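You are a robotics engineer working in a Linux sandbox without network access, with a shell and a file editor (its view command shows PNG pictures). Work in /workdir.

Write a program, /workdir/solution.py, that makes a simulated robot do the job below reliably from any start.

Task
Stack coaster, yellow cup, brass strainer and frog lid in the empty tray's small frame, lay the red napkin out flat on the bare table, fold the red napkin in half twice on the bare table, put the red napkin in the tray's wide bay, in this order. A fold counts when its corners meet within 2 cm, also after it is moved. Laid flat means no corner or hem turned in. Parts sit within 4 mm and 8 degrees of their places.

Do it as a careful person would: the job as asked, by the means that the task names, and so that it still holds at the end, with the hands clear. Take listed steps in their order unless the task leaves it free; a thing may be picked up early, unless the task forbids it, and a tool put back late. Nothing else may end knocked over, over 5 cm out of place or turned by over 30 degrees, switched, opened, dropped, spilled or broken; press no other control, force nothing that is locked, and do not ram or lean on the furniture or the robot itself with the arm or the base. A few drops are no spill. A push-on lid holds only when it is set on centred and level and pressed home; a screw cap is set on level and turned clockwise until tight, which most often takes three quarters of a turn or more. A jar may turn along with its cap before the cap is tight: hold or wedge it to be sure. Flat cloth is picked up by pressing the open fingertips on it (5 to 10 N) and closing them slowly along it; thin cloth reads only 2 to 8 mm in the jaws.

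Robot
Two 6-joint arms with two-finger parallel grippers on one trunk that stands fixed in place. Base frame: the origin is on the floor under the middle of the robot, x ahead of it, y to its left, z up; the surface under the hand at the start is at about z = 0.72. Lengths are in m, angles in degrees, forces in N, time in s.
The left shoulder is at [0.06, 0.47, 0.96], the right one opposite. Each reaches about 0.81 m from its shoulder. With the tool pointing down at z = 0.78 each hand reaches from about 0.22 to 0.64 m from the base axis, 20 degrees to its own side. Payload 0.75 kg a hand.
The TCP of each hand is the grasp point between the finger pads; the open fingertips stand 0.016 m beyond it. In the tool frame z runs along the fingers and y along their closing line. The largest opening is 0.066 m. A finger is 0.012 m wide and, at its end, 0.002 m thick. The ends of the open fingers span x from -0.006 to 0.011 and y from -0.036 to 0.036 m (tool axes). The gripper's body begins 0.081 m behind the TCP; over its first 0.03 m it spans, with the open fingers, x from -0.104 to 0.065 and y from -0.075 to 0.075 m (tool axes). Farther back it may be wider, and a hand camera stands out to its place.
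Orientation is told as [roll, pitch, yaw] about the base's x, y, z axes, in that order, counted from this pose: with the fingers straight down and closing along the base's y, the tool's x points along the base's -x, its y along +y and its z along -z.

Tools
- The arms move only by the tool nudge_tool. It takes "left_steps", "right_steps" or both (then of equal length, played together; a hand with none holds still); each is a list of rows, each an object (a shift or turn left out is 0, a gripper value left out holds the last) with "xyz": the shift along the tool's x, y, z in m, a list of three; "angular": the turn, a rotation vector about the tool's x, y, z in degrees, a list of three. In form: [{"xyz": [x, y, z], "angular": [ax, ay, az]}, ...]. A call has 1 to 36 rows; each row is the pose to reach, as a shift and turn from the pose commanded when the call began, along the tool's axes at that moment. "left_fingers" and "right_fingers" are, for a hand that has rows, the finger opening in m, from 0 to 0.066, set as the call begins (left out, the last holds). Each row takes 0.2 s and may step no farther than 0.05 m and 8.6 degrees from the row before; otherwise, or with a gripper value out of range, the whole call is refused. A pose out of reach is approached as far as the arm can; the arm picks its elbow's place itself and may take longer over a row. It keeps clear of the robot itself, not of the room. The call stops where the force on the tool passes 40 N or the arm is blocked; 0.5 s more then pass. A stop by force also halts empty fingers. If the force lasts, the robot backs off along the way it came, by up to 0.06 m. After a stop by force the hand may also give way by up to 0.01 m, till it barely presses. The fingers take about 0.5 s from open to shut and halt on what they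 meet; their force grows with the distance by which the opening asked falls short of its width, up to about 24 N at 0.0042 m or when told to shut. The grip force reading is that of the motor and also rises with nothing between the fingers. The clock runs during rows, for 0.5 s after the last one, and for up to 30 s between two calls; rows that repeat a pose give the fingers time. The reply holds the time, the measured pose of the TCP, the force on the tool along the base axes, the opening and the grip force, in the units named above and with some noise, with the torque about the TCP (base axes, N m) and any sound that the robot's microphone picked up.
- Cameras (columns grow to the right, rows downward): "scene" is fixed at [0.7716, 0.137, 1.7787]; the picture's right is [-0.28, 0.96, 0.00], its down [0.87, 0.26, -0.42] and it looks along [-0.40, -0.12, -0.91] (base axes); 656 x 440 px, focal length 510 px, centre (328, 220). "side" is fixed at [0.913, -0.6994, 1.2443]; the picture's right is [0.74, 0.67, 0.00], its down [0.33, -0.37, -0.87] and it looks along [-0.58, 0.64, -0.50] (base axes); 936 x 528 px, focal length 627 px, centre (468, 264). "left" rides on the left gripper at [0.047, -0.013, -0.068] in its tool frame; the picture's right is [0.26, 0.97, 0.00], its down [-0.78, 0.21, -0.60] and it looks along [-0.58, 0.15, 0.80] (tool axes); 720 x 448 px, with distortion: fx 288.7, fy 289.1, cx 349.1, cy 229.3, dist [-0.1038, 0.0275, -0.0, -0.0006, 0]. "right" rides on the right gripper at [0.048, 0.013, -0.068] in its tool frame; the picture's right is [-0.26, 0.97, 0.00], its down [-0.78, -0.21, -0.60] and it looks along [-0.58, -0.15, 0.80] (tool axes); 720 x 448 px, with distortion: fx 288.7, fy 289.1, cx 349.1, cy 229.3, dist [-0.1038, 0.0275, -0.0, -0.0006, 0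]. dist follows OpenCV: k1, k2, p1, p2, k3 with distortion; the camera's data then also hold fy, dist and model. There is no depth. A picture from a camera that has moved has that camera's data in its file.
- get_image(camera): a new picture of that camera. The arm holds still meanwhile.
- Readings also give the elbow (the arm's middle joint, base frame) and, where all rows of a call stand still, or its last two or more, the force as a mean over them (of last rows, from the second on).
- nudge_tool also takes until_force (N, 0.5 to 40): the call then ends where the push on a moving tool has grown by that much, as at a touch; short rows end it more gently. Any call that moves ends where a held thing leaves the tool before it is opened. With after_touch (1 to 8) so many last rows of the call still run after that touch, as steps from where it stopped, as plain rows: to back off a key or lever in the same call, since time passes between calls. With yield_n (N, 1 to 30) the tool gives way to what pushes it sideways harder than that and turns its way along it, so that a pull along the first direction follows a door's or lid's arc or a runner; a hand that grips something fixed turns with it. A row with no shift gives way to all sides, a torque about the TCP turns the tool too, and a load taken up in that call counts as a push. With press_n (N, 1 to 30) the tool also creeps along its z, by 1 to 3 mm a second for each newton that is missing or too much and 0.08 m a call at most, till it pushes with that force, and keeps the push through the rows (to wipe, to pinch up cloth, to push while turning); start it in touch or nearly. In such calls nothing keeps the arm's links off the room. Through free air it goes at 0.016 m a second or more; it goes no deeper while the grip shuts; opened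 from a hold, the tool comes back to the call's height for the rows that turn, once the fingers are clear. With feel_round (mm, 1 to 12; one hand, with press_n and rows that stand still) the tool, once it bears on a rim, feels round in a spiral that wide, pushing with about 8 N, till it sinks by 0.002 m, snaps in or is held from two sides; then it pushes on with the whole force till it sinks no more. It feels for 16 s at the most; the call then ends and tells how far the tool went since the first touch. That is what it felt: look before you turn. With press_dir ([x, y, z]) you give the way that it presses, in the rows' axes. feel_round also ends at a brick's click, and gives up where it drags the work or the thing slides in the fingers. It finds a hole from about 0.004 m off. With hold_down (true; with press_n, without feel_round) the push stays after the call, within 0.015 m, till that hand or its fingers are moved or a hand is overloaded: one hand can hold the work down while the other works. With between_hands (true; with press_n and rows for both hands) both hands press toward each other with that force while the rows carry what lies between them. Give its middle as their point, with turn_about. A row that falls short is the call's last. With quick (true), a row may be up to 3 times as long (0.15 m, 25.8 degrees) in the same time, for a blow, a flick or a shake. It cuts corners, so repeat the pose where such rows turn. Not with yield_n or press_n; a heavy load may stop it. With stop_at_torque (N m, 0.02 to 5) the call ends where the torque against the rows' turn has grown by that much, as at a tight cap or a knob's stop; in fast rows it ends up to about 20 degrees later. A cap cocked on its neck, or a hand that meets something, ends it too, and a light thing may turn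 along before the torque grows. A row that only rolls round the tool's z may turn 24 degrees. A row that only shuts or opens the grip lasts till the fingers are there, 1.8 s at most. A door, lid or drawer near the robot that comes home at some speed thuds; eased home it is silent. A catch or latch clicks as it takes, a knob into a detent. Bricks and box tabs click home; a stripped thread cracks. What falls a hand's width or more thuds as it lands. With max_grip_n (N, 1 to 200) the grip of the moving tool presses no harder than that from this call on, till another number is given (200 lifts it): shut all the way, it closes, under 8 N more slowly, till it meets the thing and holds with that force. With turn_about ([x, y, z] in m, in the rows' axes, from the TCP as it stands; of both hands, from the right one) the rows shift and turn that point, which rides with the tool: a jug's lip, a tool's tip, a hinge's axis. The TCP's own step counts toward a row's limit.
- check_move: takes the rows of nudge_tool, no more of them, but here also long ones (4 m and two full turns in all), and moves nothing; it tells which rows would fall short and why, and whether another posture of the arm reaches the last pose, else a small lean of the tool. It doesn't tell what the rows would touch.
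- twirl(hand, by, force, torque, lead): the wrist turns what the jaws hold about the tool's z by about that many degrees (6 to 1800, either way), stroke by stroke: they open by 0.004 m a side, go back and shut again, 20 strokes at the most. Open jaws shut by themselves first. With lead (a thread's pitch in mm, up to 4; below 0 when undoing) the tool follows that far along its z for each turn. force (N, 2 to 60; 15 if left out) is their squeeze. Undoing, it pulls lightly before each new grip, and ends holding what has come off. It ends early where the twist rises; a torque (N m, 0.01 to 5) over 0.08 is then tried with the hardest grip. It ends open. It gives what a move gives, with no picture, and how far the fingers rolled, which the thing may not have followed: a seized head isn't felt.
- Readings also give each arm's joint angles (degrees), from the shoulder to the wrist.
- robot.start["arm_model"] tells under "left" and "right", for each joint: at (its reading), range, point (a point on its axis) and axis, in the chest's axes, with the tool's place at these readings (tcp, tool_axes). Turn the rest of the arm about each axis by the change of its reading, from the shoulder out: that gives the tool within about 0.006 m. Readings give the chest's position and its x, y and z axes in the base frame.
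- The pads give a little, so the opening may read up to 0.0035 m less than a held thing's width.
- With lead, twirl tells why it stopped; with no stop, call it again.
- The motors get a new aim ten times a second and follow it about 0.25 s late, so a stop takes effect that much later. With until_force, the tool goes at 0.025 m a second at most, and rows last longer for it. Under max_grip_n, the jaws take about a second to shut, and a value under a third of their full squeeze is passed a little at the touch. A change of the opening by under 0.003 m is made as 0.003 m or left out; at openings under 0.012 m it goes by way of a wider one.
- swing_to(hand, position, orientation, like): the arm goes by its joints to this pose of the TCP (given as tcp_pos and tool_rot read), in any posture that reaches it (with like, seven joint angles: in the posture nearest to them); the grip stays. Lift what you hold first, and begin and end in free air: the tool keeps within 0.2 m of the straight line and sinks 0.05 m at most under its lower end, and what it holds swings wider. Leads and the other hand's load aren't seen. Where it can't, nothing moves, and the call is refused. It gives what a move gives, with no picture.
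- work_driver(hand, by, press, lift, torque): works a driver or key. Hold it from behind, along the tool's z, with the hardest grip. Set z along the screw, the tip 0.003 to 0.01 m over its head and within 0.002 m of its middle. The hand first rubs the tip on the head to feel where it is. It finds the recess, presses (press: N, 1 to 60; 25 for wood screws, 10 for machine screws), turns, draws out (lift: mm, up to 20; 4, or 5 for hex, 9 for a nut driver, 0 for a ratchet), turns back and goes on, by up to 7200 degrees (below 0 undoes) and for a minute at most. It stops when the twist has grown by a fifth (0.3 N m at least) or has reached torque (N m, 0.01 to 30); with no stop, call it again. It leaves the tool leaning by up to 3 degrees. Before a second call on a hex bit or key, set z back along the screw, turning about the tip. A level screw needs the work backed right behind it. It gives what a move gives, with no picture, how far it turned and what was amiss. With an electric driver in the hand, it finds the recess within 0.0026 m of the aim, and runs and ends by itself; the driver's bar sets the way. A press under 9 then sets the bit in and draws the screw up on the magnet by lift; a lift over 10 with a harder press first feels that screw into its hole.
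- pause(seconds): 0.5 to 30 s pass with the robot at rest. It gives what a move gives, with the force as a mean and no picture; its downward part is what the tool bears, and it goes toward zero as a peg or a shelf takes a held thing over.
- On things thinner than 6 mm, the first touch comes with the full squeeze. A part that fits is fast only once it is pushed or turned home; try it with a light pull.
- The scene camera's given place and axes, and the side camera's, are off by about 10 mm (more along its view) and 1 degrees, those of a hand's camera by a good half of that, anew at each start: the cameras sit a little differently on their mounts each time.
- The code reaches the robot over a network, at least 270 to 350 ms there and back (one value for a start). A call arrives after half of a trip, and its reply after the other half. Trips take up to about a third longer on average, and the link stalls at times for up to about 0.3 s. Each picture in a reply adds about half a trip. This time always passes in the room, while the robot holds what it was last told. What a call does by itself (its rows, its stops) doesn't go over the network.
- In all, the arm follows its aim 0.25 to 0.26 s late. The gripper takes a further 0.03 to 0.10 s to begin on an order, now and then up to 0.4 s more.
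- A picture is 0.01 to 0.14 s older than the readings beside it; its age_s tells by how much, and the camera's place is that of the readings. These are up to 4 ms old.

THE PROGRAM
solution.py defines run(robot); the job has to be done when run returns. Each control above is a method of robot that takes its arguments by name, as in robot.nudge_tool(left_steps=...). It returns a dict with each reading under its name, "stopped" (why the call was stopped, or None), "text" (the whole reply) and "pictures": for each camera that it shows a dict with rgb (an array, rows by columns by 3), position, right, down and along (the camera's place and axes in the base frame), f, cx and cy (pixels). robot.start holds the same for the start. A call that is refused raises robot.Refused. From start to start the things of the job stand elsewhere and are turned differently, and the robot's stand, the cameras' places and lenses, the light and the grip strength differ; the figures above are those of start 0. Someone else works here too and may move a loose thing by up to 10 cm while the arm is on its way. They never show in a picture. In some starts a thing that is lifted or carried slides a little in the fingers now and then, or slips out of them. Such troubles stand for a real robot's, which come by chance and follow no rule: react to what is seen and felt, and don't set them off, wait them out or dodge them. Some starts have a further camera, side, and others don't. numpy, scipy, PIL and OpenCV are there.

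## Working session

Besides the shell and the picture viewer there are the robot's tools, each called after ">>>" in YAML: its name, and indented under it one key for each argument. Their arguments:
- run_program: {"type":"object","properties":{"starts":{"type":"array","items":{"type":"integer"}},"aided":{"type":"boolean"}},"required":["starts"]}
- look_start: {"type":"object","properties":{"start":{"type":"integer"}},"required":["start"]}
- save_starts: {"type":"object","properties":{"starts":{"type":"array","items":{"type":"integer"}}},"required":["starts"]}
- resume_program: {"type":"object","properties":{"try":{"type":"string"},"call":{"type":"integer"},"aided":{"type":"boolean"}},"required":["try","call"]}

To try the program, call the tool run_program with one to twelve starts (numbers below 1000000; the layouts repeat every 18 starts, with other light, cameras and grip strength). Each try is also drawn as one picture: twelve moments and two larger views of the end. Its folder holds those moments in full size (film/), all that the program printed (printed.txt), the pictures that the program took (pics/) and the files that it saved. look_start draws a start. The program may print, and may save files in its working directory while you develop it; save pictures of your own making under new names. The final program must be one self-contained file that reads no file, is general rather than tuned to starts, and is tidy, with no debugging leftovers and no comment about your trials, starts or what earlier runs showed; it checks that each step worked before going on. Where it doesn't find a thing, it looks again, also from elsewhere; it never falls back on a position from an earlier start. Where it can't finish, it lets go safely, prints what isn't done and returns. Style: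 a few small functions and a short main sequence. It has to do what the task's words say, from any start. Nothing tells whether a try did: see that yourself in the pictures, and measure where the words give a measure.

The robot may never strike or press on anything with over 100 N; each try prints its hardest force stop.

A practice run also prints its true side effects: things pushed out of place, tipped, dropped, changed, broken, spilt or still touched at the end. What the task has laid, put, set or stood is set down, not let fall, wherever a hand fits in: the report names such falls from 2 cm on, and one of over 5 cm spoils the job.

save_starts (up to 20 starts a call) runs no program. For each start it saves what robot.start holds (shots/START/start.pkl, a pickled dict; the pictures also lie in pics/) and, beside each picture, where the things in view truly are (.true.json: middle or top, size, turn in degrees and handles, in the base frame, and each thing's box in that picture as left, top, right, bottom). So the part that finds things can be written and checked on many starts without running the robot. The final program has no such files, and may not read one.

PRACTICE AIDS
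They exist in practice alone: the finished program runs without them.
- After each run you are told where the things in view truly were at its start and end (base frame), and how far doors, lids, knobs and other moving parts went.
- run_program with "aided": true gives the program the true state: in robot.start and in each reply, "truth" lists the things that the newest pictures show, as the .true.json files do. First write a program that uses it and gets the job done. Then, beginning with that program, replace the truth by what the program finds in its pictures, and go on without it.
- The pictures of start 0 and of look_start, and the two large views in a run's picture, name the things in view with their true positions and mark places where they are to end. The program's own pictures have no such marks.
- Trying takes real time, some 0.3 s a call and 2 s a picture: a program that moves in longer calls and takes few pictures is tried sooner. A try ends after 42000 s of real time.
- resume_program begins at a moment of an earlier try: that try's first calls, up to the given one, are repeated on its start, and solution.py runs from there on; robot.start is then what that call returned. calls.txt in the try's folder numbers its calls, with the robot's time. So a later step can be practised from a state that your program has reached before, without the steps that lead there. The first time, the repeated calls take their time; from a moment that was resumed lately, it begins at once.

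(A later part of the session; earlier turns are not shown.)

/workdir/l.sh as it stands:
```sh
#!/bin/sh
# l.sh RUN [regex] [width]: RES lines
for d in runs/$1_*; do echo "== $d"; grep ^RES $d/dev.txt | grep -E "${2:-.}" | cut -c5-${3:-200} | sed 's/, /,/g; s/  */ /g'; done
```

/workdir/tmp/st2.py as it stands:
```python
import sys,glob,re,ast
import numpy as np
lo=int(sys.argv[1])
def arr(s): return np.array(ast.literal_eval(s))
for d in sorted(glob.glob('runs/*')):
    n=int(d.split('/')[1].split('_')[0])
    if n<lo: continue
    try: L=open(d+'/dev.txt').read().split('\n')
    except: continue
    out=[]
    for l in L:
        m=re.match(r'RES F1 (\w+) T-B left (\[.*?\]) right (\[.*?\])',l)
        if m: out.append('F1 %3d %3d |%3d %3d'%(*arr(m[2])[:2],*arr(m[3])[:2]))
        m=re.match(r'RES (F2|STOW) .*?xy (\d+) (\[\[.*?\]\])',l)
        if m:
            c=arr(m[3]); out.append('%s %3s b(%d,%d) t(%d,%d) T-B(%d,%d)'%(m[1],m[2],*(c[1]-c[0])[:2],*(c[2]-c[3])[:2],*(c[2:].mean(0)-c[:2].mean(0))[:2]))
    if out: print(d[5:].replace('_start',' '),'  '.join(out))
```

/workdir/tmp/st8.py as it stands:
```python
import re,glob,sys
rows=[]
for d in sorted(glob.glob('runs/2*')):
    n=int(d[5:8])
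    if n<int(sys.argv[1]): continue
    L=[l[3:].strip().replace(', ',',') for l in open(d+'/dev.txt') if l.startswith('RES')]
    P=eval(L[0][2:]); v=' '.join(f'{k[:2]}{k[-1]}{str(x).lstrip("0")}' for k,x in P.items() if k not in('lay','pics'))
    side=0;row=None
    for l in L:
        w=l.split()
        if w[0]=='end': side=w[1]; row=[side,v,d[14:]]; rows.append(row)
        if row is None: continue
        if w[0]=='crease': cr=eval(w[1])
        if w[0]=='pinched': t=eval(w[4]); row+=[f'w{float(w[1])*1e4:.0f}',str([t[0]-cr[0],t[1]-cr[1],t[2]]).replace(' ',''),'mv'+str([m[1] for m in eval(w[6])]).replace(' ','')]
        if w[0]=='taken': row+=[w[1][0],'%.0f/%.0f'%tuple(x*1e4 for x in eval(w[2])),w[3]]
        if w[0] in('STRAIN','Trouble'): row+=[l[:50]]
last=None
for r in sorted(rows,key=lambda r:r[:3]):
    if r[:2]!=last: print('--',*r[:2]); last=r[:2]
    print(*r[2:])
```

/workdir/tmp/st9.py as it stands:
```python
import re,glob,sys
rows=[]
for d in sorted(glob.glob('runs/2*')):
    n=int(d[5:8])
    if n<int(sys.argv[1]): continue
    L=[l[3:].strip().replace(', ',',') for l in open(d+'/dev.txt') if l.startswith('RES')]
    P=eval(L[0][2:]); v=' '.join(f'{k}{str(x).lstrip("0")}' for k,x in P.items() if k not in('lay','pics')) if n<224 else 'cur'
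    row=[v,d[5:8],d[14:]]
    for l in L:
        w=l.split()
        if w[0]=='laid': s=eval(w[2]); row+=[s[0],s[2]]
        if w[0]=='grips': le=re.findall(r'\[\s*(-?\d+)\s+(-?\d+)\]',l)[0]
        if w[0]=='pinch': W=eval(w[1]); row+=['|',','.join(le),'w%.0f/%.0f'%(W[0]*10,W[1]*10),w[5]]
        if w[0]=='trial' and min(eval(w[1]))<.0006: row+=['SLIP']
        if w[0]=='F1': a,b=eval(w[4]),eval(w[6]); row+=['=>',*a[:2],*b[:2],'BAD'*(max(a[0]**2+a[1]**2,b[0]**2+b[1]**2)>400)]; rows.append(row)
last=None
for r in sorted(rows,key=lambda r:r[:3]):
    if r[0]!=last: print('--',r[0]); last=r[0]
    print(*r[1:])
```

>>> run_program:
  starts: [289,290,292,296,297,299,300,301,302,303,304,306]
  aided: true

```text
start 289: the program ran to its end; ended at 706 s after 382 calls; force stops 0; side effects: none; picture: runs/226_start289/film.png
truly, at the start (base frame, m): wooden coaster middle [0.575, 0.3, 0.728], turned -81.0 degrees; yellow guest cup middle [0.564, 0.192, 0.745], turned -87.0 degrees; brass strainer middle [0.48, 0.098, 0.736], turned -136.0 degrees; frog lid middle [0.374, 0.106, 0.737], turned -177.0 degrees; red napkin middle [0.407, -0.265, 0.738], its own corners [[0.317, -0.209, 0.749], [0.343, -0.345, 0.748], [0.499, -0.321, 0.725], [0.462, -0.175, 0.73]], 31% lying open; bare table top [0.493, 0.04, 0.72], turned -90.0 degrees; tray's wide bay top [0.385, 0.364, 0.726], turned -90.0 degrees; guest tray middle [0.385, 0.32, 0.728], turned -90.0 degrees; bamboo dish middle [0.41, -0.265, 0.731], turned -77.0 degrees; spare wooden slat middle [0.692, 0.385, 0.886], turned -90.0 degrees; white tea cup middle [0.702, 0.458, 0.872], turned 145.0 degrees
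truly, at the end (base frame, m): wooden coaster middle [0.386, 0.225, 0.734], turned -90.0 degrees; yellow guest cup middle [0.387, 0.224, 0.765], turned -94.0 degrees; brass strainer middle [0.385, 0.224, 0.784], turned -132.0 degrees; frog lid middle [0.385, 0.224, 0.811], turned -134.0 degrees; red napkin middle [0.402, 0.367, 0.73], its own corners [[0.467, 0.439, 0.728], [0.468, 0.43, 0.727], [0.461, 0.432, 0.733], [0.465, 0.439, 0.729]], 27% lying open; bare table top [0.493, 0.04, 0.72], turned -90.0 degrees; tray's wide bay top [0.385, 0.364, 0.726], turned -90.0 degrees; guest tray middle [0.385, 0.32, 0.728], turned -90.0 degrees; bamboo dish middle [0.41, -0.265, 0.731], turned -77.0 degrees

start 290: the program ran to its end; ended at 967 s after 520 calls; force stops 0; side effects: none; picture: runs/226_start290/film.png
truly, at the start (base frame, m): wooden coaster middle [0.743, 0.305, 0.728], turned 52.0 degrees; yellow guest cup middle [0.667, 0.168, 0.745], turned 4.0 degrees; brass strainer middle [0.491, 0.064, 0.736], turned -88.0 degrees; frog lid middle [0.484, 0.175, 0.737], turned -159.0 degrees; red napkin middle [0.527, -0.272, 0.738], its own corners [[0.443, -0.208, 0.749], [0.455, -0.345, 0.748], [0.613, -0.337, 0.725], [0.591, -0.188, 0.73]], 31% lying open; bare table top [0.593, 0.09, 0.72], turned -90.0 degrees; tray's wide bay top [0.485, 0.414, 0.726], turned -90.0 degrees; bamboo dish middle [0.53, -0.273, 0.731], turned -83.0 degrees
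truly, at the end (base frame, m): wooden coaster middle [0.485, 0.271, 0.734], turned -91.0 degrees; yellow guest cup middle [0.486, 0.271, 0.765], turned -35.0 degrees; brass strainer middle [0.485, 0.27, 0.784], turned -69.0 degrees; frog lid middle [0.485, 0.271, 0.811], turned 171.0 degrees; red napkin middle [0.496, 0.431, 0.735], its own corners [[0.574, 0.48, 0.737], [0.559, 0.475, 0.727], [0.568, 0.471, 0.733], [0.566, 0.477, 0.734]], 25% lying open; bare table top [0.593, 0.09, 0.72], turned -90.0 degrees; tray's wide bay top [0.485, 0.41, 0.726], turned -90.0 degrees; guest tray middle [0.485, 0.366, 0.728], turned -90.0 degrees

start 292: the program ran to its end; ended at 690 s after 375 calls; force stops 0; side effects: none; picture: runs/226_start292/film.png
truly, at the start (base frame, m): wooden coaster middle [0.579, 0.25, 0.728], turned 118.0 degrees; yellow guest cup middle [0.596, 0.135, 0.745], turned -98.0 degrees; brass strainer middle [0.511, 0.093, 0.736], turned 33.0 degrees; frog lid middle [0.367, -0.012, 0.737], turned 26.0 degrees; red napkin middle [0.424, -0.328, 0.738], its own corners [[0.364, -0.242, 0.749], [0.333, -0.376, 0.748], [0.486, -0.417, 0.725], [0.511, -0.268, 0.73]], 31% lying open; bare table top [0.493, 0.04, 0.72], turned -90.0 degrees; tray's wide bay top [0.385, 0.364, 0.726], turned -90.0 degrees; guest tray middle [0.385, 0.32, 0.728], turned -90.0 degrees; bamboo dish middle [0.427, -0.33, 0.731], turned -101.0 degrees; spare wooden slat middle [0.691, 0.385, 0.886], turned -90.0 degrees
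truly, at the end (base frame, m): wooden coaster middle [0.385, 0.225, 0.734], turned 90.0 degrees; yellow guest cup middle [0.386, 0.225, 0.765], turned -63.0 degrees; brass strainer middle [0.384, 0.225, 0.784], turned 36.0 degrees; frog lid middle [0.385, 0.224, 0.811], turned 77.0 degrees; red napkin middle [0.396, 0.385, 0.731], its own corners [[0.473, 0.445, 0.729], [0.474, 0.436, 0.727], [0.473, 0.428, 0.735], [0.474, 0.434, 0.728]], 26% lying open; bare table top [0.493, 0.04, 0.72], turned -90.0 degrees; tray's wide bay top [0.385, 0.364, 0.726], turned -90.0 degrees; guest tray middle [0.385, 0.32, 0.728], turned -90.0 degrees; bamboo dish middle [0.427, -0.33, 0.731], turned -101.0 degrees
truly, parts that move: tea scale tare button slides from 0 (shut) to 2 (open) mm: -0 at the start, -0 to -0 on the way, -0 at the end

start 296: the program ran to its end; ended at 713 s after 376 calls; force stops 1, the hardest at 40 N; side effects: none; picture: runs/226_start296/film.png
truly, at the start (base frame, m): wooden coaster middle [0.657, 0.248, 0.728], turned 128.0 degrees; yellow guest cup middle [0.572, 0.064, 0.745], turned -68.0 degrees; brass strainer middle [0.431, 0.086, 0.736], turned 15.0 degrees; frog lid middle [0.372, -0.037, 0.737], turned 28.0 degrees; red napkin middle [0.461, -0.353, 0.738], its own corners [[0.388, -0.277, 0.749], [0.378, -0.414, 0.748], [0.536, -0.43, 0.725], [0.537, -0.28, 0.73]], 31% lying open; bare table top [0.493, 0.04, 0.72], turned -90.0 degrees; tray's wide bay top [0.385, 0.364, 0.726], turned -90.0 degrees; bamboo dish middle [0.464, -0.354, 0.731], turned -92.0 degrees; guest tray middle [0.385, 0.32, 0.728], turned -90.0 degrees; spare wooden slat middle [0.691, 0.385, 0.886], turned -90.0 degrees; box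 lid middle [0.62, -0.53, 0.806], turned -85.0 degrees; gift box middle [0.62, -0.53, 0.768], turned -85.0 degrees; white-rimmed tasting cup middle [0.795, 0.153, 0.754], turned -160.0 degrees
truly, at the end (base frame, m): wooden coaster middle [0.384, 0.227, 0.734], turned -90.0 degrees; yellow guest cup middle [0.383, 0.227, 0.765], turned -107.0 degrees; brass strainer middle [0.384, 0.226, 0.784], turned 24.0 degrees; frog lid middle [0.383, 0.226, 0.811], turned 69.0 degrees; red napkin middle [0.388, 0.342, 0.743], its own corners [[0.44, 0.428, 0.732], [0.442, 0.399, 0.731], [0.371, 0.311, 0.728], [0.446, 0.401, 0.761]], 25% lying open; bare table top [0.493, 0.04, 0.72], turned -90.0 degrees; tray's wide bay top [0.385, 0.364, 0.726], turned -90.0 degrees; guest tray middle [0.385, 0.32, 0.728], turned -90.0 degrees; bamboo dish middle [0.464, -0.354, 0.731], turned -92.0 degrees
truly, parts that move: tea scale tare button slides from 0 (shut) to 2 (open) mm: -0 at the start, -0 to -0 on the way, -0 at the end

start 297: the program ran to its end; ended at 291 s after 137 calls; force stops 0; side effects: none; picture: runs/226_start297/film.png
truly, at the start (base frame, m): wooden coaster middle [0.688, 0.188, 0.728], turned -2.0 degrees; yellow guest cup middle [0.61, -0.067, 0.745], turned -25.0 degrees; brass strainer middle [0.486, -0.085, 0.736], turned -78.0 degrees; frog lid middle [0.357, -0.051, 0.737], turned 148.0 degrees; red napkin middle [0.455, -0.385, 0.738], its own corners [[0.392, -0.301, 0.749], [0.366, -0.436, 0.748], [0.521, -0.471, 0.725], [0.539, -0.322, 0.73]], 32% lying open; bare table top [0.493, -0.06, 0.72], turned -90.0 degrees; tray's wide bay top [0.385, 0.264, 0.726], turned -90.0 degrees; guest tray middle [0.385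, 0.22, 0.728], turned -90.0 degrees; bamboo dish middle [0.458, -0.387, 0.731], turned -98.0 degrees; spare wooden slat middle [0.691, 0.285, 0.886], turned -90.0 degrees
truly, at the end (base frame, m): wooden coaster middle [0.385, 0.123, 0.734], turned 90.0 degrees; brass strainer middle [0.486, -0.085, 0.736], turned -78.0 degrees; frog lid middle [0.357, -0.051, 0.737], turned 148.0 degrees; red napkin middle [0.455, -0.385, 0.738], its own corners [[0.392, -0.301, 0.749], [0.366, -0.436, 0.748], [0.521, -0.471, 0.725], [0.539, -0.322, 0.73]], 32% lying open; bare table top [0.493, -0.06, 0.72], turned -90.0 degrees; tray's wide bay top [0.385, 0.261, 0.726], turned -90.0 degrees; guest tray middle [0.385, 0.217, 0.728], turned -90.0 degrees; bamboo dish middle [0.458, -0.387, 0.731], turned -98.0 degrees
truly, parts that move: tea scale tare button slides from 0 (shut) to 2 (open) mm: -0 at the start, -0 to -0 on the way, -0 at the end

start 299: the program ran to its end; ended at 906 s after 497 calls; force stops 0; side effects: none; picture: runs/226_start299/film.png
truly, at the start (base frame, m): wooden coaster middle [0.56, 0.356, 0.728], turned -164.0 degrees; yellow guest cup middle [0.623, 0.191, 0.745], turned 65.0 degrees; brass strainer middle [0.452, 0.204, 0.736], turned 111.0 degrees; frog lid middle [0.376, 0.208, 0.737], turned -87.0 degrees; red napkin middle [0.473, -0.171, 0.738], its own corners [[0.427, -0.076, 0.749], [0.376, -0.204, 0.748], [0.52, -0.268, 0.725], [0.568, -0.125, 0.73]], 31% lying open; bare table top [0.493, 0.14, 0.72], turned -90.0 degrees; tray's wide bay top [0.385, 0.464, 0.726], turned -90.0 degrees; bamboo dish middle [0.475, -0.173, 0.731], turned -110.0 degrees; guest tray middle [0.385, 0.42, 0.728],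 turned -90.0 degrees; spare wooden slat middle [0.691, 0.485, 0.886], turned -90.0 degrees
truly, at the end (base frame, m): wooden coaster middle [0.385, 0.324, 0.734], turned -90.0 degrees; yellow guest cup middle [0.387, 0.324, 0.765], turned 24.0 degrees; brass strainer middle [0.387, 0.324, 0.784], turned 113.0 degrees; frog lid middle [0.387, 0.325, 0.811], turned -53.0 degrees; red napkin middle [0.38, 0.447, 0.742], its own corners [[0.406, 0.503, 0.727], [0.385, 0.439, 0.729], [0.394, 0.536, 0.727], [0.401, 0.52, 0.727]], 26% lying open; bare table top [0.493, 0.14, 0.72], turned -90.0 degrees; tray's wide bay top [0.385, 0.464, 0.726], turned -90.0 degrees; guest tray middle [0.385, 0.42, 0.728], turned -90.0 degrees; bamboo dish middle [0.475, -0.173, 0.731], turned -110.0 degrees
truly, parts that move: tea scale tare button slides from 0 (shut) to 2 (open) mm: -0 at the start, -0 to -0 on the way, -0 at the end

start 300: the program ran to its end; ended at 616 s after 318 calls; force stops 0; side effects: none; picture: runs/226_start300/film.png
truly, at the start (base frame, m): wooden coaster middle [0.642, 0.348, 0.728], turned 148.0 degrees; yellow guest cup middle [0.649, 0.216, 0.745], turned 34.0 degrees; brass strainer middle [0.412, 0.226, 0.736], turned 47.0 degrees; frog lid middle [0.557, 0.168, 0.737], turned 86.0 degrees; red napkin middle [0.606, -0.19, 0.738], its own corners [[0.508, -0.15, 0.749], [0.556, -0.28, 0.748], [0.706, -0.231, 0.725], [0.646, -0.093, 0.73]], 32% lying open; bare table top [0.593, 0.14, 0.72], turned -90.0 degrees; tray's wide bay top [0.485, 0.464, 0.726], turned -90.0 degrees; guest tray middle [0.485, 0.42, 0.728], turned -90.0 degrees
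truly, at the end (base frame, m): wooden coaster middle [0.486, 0.326, 0.734], turned -90.0 degrees; yellow guest cup middle [0.485, 0.326, 0.765], turned 11.0 degrees; brass strainer middle [0.485, 0.325, 0.784], turned 62.0 degrees; frog lid middle [0.485, 0.326, 0.811], turned 119.0 degrees; red napkin middle [0.506, 0.105, 0.722], its own corners [[0.642, 0.247, 0.728], [0.379, 0.238, 0.721], [0.369, -0.027, 0.729], [0.602, 0.02, 0.722]], 94% lying open; bare table top [0.593, 0.14, 0.72], turned -90.0 degrees; tray's wide bay top [0.485, 0.464, 0.726], turned -90.0 degrees; guest tray middle [0.485, 0.42, 0.728], turned -90.0 degrees; bamboo dish middle [0.609, -0.19, 0.731], turned -68.0 degrees

start 301: the program ran to its end; ended at 449 s after 226 calls; force stops 0; side effects: none; picture: runs/226_start301/film.png
truly, at the start (base frame, m): wooden coaster middle [0.427, 0.164, 0.728], turned 154.0 degrees; yellow guest cup middle [0.625, 0.213, 0.745], turned 80.0 degrees; brass strainer middle [0.518, 0.205, 0.736], turned 169.0 degrees; frog lid middle [0.614, 0.353, 0.737], turned -107.0 degrees; red napkin middle [0.493, -0.187, 0.738], its own corners [[0.414, -0.117, 0.749], [0.416, -0.255, 0.748], [0.574, -0.259, 0.725], [0.563, -0.109, 0.73]], 31% lying open; bare table top [0.493, 0.14, 0.72], turned -90.0 degrees; tray's wide bay top [0.385, 0.464, 0.726], turned -90.0 degrees; guest tray middle [0.385, 0.42, 0.728], turned -90.0 degrees; spare wooden slat middle [0.692, 0.485, 0.886], turned -90.0 degrees; bamboo dish middle [0.496, -0.188, 0.731], turned -87.0 degrees; white tea cup middle [0.702, 0.558, 0.872], turned 145.0 degrees; purple-banded tea cup middle [0.665, 0.635, 0.876], turned 171.0 degrees; white-rimmed tasting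 cup middle [0.795, 0.253, 0.754], turned -160.0 degrees
truly, at the end (base frame, m): wooden coaster middle [0.383, 0.328, 0.734], turned -90.0 degrees; yellow guest cup middle [0.384, 0.327, 0.765], turned 41.0 degrees; brass strainer middle [0.384, 0.326, 0.784], turned 175.0 degrees; frog lid middle [0.384, 0.326, 0.811], turned -138.0 degrees; red napkin middle [0.5, -0.028, 0.734], its own corners [[0.482, 0.009, 0.73], [0.451, -0.11, 0.721], [0.552, -0.185, 0.73], [0.465, 0.05, 0.721]], 32% lying open; bare table top [0.493, 0.14, 0.72], turned -90.0 degrees; tray's wide bay top [0.385, 0.464, 0.726], turned -90.0 degrees; guest tray middle [0.385, 0.42, 0.728], turned -90.0 degrees; bamboo dish middle [0.496, -0.188, 0.731], turned -87.0 degrees
truly, parts that move: tea scale tare button slides from 0 (shut) to 2 (open) mm: -0 at the start, -0 to -0 on the way, -0 at the end

start 302: the program ran to its end; ended at 657 s after 348 calls; force stops 0; side effects: none; picture: runs/226_start302/film.png
truly, at the start (base frame, m): wooden coaster middle [0.545, 0.385, 0.728], turned -138.0 degrees; yellow guest cup middle [0.568, 0.152, 0.745], turned 175.0 degrees; brass strainer middle [0.452, 0.167, 0.736], turned -127.0 degrees; frog lid middle [0.362, 0.115, 0.737], turned -78.0 degrees; red napkin middle [0.384, -0.202, 0.738], its own corners [[0.315, -0.122, 0.749], [0.299, -0.259, 0.748], [0.456, -0.283, 0.725], [0.464, -0.133, 0.73]], 31% lying open; bare table top [0.493, 0.14, 0.72], turned -90.0 degrees; tray's wide bay top [0.385, 0.464, 0.726], turned -90.0 degrees; guest tray middle [0.385, 0.42, 0.728], turned -90.0 degrees; bamboo dish middle [0.387, -0.203, 0.731], turned -94.0 degrees; spare wooden slat middle [0.692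, 0.485, 0.886], turned -90.0 degrees
truly, at the end (base frame, m): wooden coaster middle [0.386, 0.324, 0.734], turned -90.0 degrees; yellow guest cup middle [0.387, 0.323, 0.765], turned 152.0 degrees; brass strainer middle [0.387, 0.324, 0.784], turned -113.0 degrees; frog lid middle [0.387, 0.325, 0.811], turned -44.0 degrees; red napkin middle [0.399, 0.464, 0.732], its own corners [[0.444, 0.548, 0.727], [0.461, 0.529, 0.727], [0.458, 0.53, 0.734], [0.456, 0.54, 0.727]], 27% lying open; bare table top [0.493, 0.14, 0.72], turned -90.0 degrees; tray's wide bay top [0.386, 0.462, 0.726], turned -90.0 degrees; bamboo dish middle [0.387, -0.203, 0.731], turned -94.0 degrees; guest tray middle [0.386, 0.418, 0.728], turned -90.0 degrees
truly, parts that move: tea scale tare button slides from 0 (shut) to 2 (open) mm: -0 at the start, -0 to -0 on the way, -0 at the end

start 303: the program ran to its end; ended at 688 s after 369 calls; force stops 0; side effects: none; picture: runs/226_start303/film.png
truly, at the start (base frame, m): wooden coaster middle [0.642, 0.342, 0.728], turned 5.0 degrees; yellow guest cup middle [0.613, 0.081, 0.745], turned -7.0 degrees; brass strainer middle [0.472, 0.174, 0.736], turned 147.0 degrees; frog lid middle [0.515, 0.046, 0.737], turned 133.0 degrees; red napkin middle [0.484, -0.222, 0.738], its own corners [[0.42, -0.137, 0.749], [0.394, -0.273, 0.748], [0.549, -0.308, 0.725], [0.568, -0.159, 0.73]], 31% lying open; bare table top [0.543, 0.09, 0.72], turned -90.0 degrees; tray's wide bay top [0.435, 0.414, 0.726], turned -90.0 degrees; bamboo dish middle [0.486, -0.223, 0.731], turned -99.0 degrees; guest tray middle [0.435, 0.37, 0.728], turned -90.0 degrees
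truly, at the end (base frame, m): wooden coaster middle [0.414, 0.276, 0.734], turned 86.0 degrees; yellow guest cup middle [0.413, 0.276, 0.765], turned -40.0 degrees; brass strainer middle [0.413, 0.277, 0.784], turned 154.0 degrees; frog lid middle [0.413, 0.277, 0.811], turned 167.0 degrees; red napkin middle [0.457, 0.342, 0.742], its own corners [[0.449, 0.343, 0.729], [0.456, 0.303, 0.735], [0.473, 0.475, 0.729], [0.515, 0.46, 0.727]], 34% lying open; bare table top [0.543, 0.09, 0.72], turned -90.0 degrees; tray's wide bay top [0.425, 0.412, 0.726], turned -94.0 degrees; guest tray middle [0.422, 0.369, 0.728], turned -94.0 degrees; bamboo dish middle [0.486, -0.223, 0.731], turned -99.0 degrees
truly, parts that move: tea scale tare button slides from 0 (shut) to 2 (open) mm: -0 at the start, -0 to -0 on the way, -0 at the end

start 304: the program ran to its end; ended at 897 s after 503 calls; force stops 0; side effects: none; picture: runs/226_start304/film.png
truly, at the start (base frame, m): wooden coaster middle [0.504, 0.226, 0.728], turned 80.0 degrees; yellow guest cup middle [0.518, -0.031, 0.745], turned -127.0 degrees; brass strainer middle [0.461, 0.059, 0.736], turned -8.0 degrees; frog lid middle [0.292, 0.017, 0.737], turned 68.0 degrees; red napkin middle [0.444, -0.344, 0.738], its own corners [[0.369, -0.27, 0.749], [0.364, -0.408, 0.748], [0.522, -0.419, 0.725], [0.518, -0.268, 0.73]], 31% lying open; bare table top [0.443, -0.01, 0.72], turned -90.0 degrees; tray's wide bay top [0.335, 0.314, 0.726], turned -90.0 degrees; bamboo dish middle [0.447, -0.345, 0.731], turned -90.0 degrees; box lid middle [0.57, -0.58, 0.806], turned -85.0 degrees; gift box middle [0.57, -0.58, 0.768], turned -85.0 degrees; guest tray middle [0.335, 0.27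, 0.728], turned -90.0 degrees; tea serving jug middle [0.763, -0.319, 0.764], turned -130.0 degrees; black tasting cup middle [0.774, -0.18, 0.756], turned 125.0 degrees; slop bowl middle [0.78, -0.5, 0.755], turned -90.0 degrees
truly, at the end (base frame, m): wooden coaster middle [0.333, 0.178, 0.734], turned 89.0 degrees; yellow guest cup middle [0.332, 0.178, 0.765], turned 174.0 degrees; brass strainer middle [0.331, 0.179, 0.784], turned -9.0 degrees; frog lid middle [0.332, 0.179, 0.811], turned 43.0 degrees; red napkin middle [0.334, 0.3, 0.74], its own corners [[0.394, 0.282, 0.727], [0.388, 0.238, 0.727], [0.384, 0.387, 0.727], [0.388, 0.387, 0.727]], 28% lying open; bare table top [0.443, -0.01, 0.72], turned -90.0 degrees; tray's wide bay top [0.334, 0.316, 0.726], turned -90.0 degrees; guest tray middle [0.334, 0.272, 0.728], turned -90.0 degrees; bamboo dish middle [0.447, -0.345, 0.731], turned -90.0 degrees
truly, parts that move: tea scale tare button slides from 0 (shut) to 2 (open) mm: -0 at the start, -0 to -0 on the way, -0 at the end

start 306: the program ran to its end; ended at 656 s after 360 calls; force stops 0; side effects: none; picture: runs/226_start306/film.png
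truly, at the start (base frame, m): wooden coaster middle [0.597, 0.286, 0.728], turned 164.0 degrees; yellow guest cup middle [0.587, 0.156, 0.745], turned 103.0 degrees; brass strainer middle [0.428, 0.124, 0.736], turned 94.0 degrees; frog lid middle [0.366, 0.035, 0.737], turned -45.0 degrees; red napkin middle [0.399, -0.296, 0.738], its own corners [[0.318, -0.227, 0.749], [0.323, -0.365, 0.748], [0.481, -0.365, 0.725], [0.466, -0.215, 0.73]], 31% lying open; bare table top [0.493, 0.04, 0.72], turned -90.0 degrees; tray's wide bay top [0.385, 0.364, 0.726], turned -90.0 degrees; bamboo dish middle [0.402, -0.296, 0.731], turned -86.0 degrees; guest tray middle [0.385, 0.32, 0.728], turned -90.0 degrees
truly, at the end (base frame, m): wooden coaster middle [0.385, 0.225, 0.734], turned -90.0 degrees; yellow guest cup middle [0.385, 0.226, 0.765], turned 118.0 degrees; brass strainer middle [0.386, 0.228, 0.784], turned 100.0 degrees; frog lid middle [0.387, 0.227, 0.811], turned 0.0 degrees; red napkin middle [0.391, 0.358, 0.731], its own corners [[0.457, 0.428, 0.727], [0.458, 0.414, 0.727], [0.445, 0.434, 0.727], [0.453, 0.433, 0.727]], 27% lying open; bare table top [0.493, 0.04, 0.72], turned -90.0 degrees; tray's wide bay top [0.385, 0.364, 0.726], turned -90.0 degrees; guest tray middle [0.385, 0.32, 0.728], turned -90.0 degrees; bamboo dish middle [0.402, -0.296, 0.731], turned -86.0 degrees
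```

```bash
cd /workdir; python3 tmp/st2.py 226 | cut -c1-250; python3 tmp/st8.py 226 | cut -c1-170; python3 tmp/st9.py 226 | cut -c1-200; ./l.sh 226 'stroked|Trouble|Error' 150 | grep -B1 -v "^==" | grep -v "^--"
```

```text
226 289 F1   7   8 |  6  11  F2  13 b(8,6) t(-8,10) T-B(2,5)  STOW   9 b(-1,9) t(4,7) T-B(-4,1)
226 290 F1  14  14 | 13  12  F2  16 b(15,7) t(-4,0) T-B(4,4)  STOW  15 b(15,5) t(-2,6) T-B(0,-3)
226 292 F1   9   6 |  7  15  F2  10 b(8,5) t(-10,4) T-B(2,3)  STOW  17 b(-2,9) t(2,6) T-B(0,-9)
226 296 F1  13  34 |  8  12  F2  72 b(11,34) t(-8,72) T-B(-1,-10)  STOW 135 b(-2,29) t(75,90) T-B(-32,-57)
226 299 F1   5  13 |  6  16  F2  35 b(-3,15) t(5,-2) T-B(7,26)  STOW  97 b(22,64) t(8,-16) T-B(2,57)
226 302 F1   4  14 |  7  11  F2  21 b(7,10) t(-7,8) T-B(-5,12)  STOW  25 b(-17,19) t(-2,10) T-B(4,-3)
226 303 F1  -5  36 | 23  34  F2  33 b(-6,31) t(25,-16) T-B(-8,0)  STOW 172 b(-7,40) t(42,-15) T-B(41,144)
226 304 F1 -14  20 |  4  21  F2  33 b(-13,20) t(-5,-11) T-B(-13,13)  STOW 149 b(7,44) t(4,0) T-B(-5,128)
226 306 F1   8   9 |  5   9  F2  23 b(6,10) t(1,-2) T-B(-2,18)  STOW  23 b(-1,14) t(8,-1) T-B(-8,12)
-- -1 bis.6 ti38 sl3.04
290 w0 [42,-14,4] mv[-8,-7,-6,-4] F 660/0 [[6,1,80],[-6,8,74],[-1,9,74],[-4,7,72]]
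290 w20 [38,-13,6] mv[2,-2,0,1] T 23/23 [[-30,6,-25],[-45,10,-30],[-43,10,-33],[-45,-1,-28]]
296 w22 [37,-14,6] mv[-1,-3,-5,-1] T 29/22 [[-6,0,4],[-14,3,-25],[-13,3,-37],[17,1,43]]
304 w21 [35,-15,12] mv[10,11,8,6] F 0/21 [[-22,13,32],[19,10,43],[28,6,47],[14,-5,54]]
304 w18 [37,-13,6] mv[-7,-6,-1,7] T 18/18 [[-32,60,-30],[-4,41,-9],[-29,5,-10],[-19,4,-32]]
304 w21 [40,-11,7] mv[14,9,12,11] T 21/21 [[-34,56,-19],[-6,39,4],[-20,4,-21],[-20,3,-24]]
-- -1 bis.6 ti39
302 w30 [36,-16,12] mv[7,21,13,14] T 27/27 [[-35,7,-22],[-24,6,-41],[-33,7,-44],[-35,-4,-34]]
303 w18 [36,-15,7] mv[-5,-7,-6,-3] T 22/18 [[-26,41,-4],[-17,60,-27],[-40,18,-10],[-13,-2,-27]] Trouble the napkin has come unfolded
306 w21 [40,-12,4] mv[2,2,2,2] T 27/21 [[-28,5,-7],[-30,0,-21],[-24,-2,-25],[-22,-1,-36]]
-- -1 bis1.2 ti311 ti27.5
289 w25 [39,-11,5] mv[1,1,1,7] T 25/25 [[-33,4,-25],[-34,2,-35],[-36,2,-39],[-33,-3,-34]]
292 w26 [36,-18,6] mv[-1,-1,-2,2] T 26/26 [[-38,10,-26],[-42,7,-32],[-37,7,-37],[-43,-1,-30]]
299 w19 [38,-12,5] mv[0,1,0,4] T 16/19 [[-21,28,-5],[-18,36,-20],[-38,13,-39],[-24,4,-50]]
299 w19 [37,-14,7] mv[0,0,7,7] T 19/19 [[-27,26,11],[-23,36,0],[-38,25,-20],[-19,1,-53]]
299 w19 [37,-14,9] mv[0,0,2,-1] F 0/19 [[-29,6,25],[-35,12,11],[19,49,-12],[-11,42,-8]]
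299 w19 [37,-17,8] mv[1,1,5,3] T 19/19 [[-25,40,-19],[-25,45,-35],[14,6,-14],[13,3,-28]]
-- 1 bis.6 ti38 sl3.04
290 w26 [17,-12,6] mv[16,20] T 26/20 [[-26,4,-23],[-16,-1,-31]]
296 w18 [15,-12,8] mv[0,-3] T 18/18 [[-24,7,-28],[-27,-5,-30]]
304 w23 [14,-13,14] mv[2,1] T 18/18 [[-29,5,-23],[-28,-4,-46]]
-- 1 bis.6 ti39
302 w15 [15,-15,11] mv[6,-1] T 15/19 [[-21,4,-42],[-23,-3,-45]]
303 w22 [17,-16,6] mv[5,11] T 22/22 [[-42,2,-11],[-16,-3,-42]]
306 w18 [18,-14,9] mv[0,-1] T 18/18 [[-31,-1,-41],[-34,-2,-46]]
-- 1 bis1.2 ti311 ti27.5
289 w20 [17,-13,9] mv[0,-3] T 20/18 [[-23,5,-41],[-25,-3,-43]]
292 w22 [16,-13,8] mv[-2,-4] T 22/19 [[-22,6,-30],[-24,-4,-35]]
299 w22 [19,-17,11] mv[-2,-3] T 22/19 [[-30,7,-29],[-32,-3,-33]]
-- cur
226 289 270 271 | -15,20 w18/18 [11,-10,17,-9] => 7 8 6 11 
226 290 263 274 | 15,15 w17/17 [18,-5,17,-10] => 14 14 13 12 
226 292 269 273 | -10,15 w0/19 [0,3,14,-14] | -10,15 w22/19 [12,-12,0,2] => 9 6 7 15 
226 296 268 274 | -10,15 w0/18 [7,-8,19,-8] | -10,15 w18/18 [9,-8,-1,2] => 13 34 8 12 BAD
226 299 272 268 | -10,20 w16/16 [10,-14,18,-6] => 5 13 6 16 
226 302 263 273 | 15,15 w19/15 [8,-13,14,-11] => 4 14 7 11 
226 303 264 274 | -10,15 w11/18 [0,-10,18,-17] => -5 36 23 34 BAD
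226 304 271 270 | 15,15 w16/16 [18,-12,15,-9] => -14 20 4 21 BAD
226 306 271 269 | -10,15 w0/15 [0,4,16,-9] | -10,15 w15/15 [13,-13,0,1] => 8 9 5 9 
== runs/226_start296
 stroked left [-24,20,9] [-21,7,6] [6,6,7,6]
== runs/226_start297
Trouble cannot find the cup
== runs/226_start300
lay_out Trouble the napkin does not lie flat
Trouble the napkin does not lie flat
== runs/226_start301
lay_out Trouble the napkin does not lie flat
Trouble the napkin does not lie flat
== runs/226_start303
Trouble the napkin has come unfolded
```

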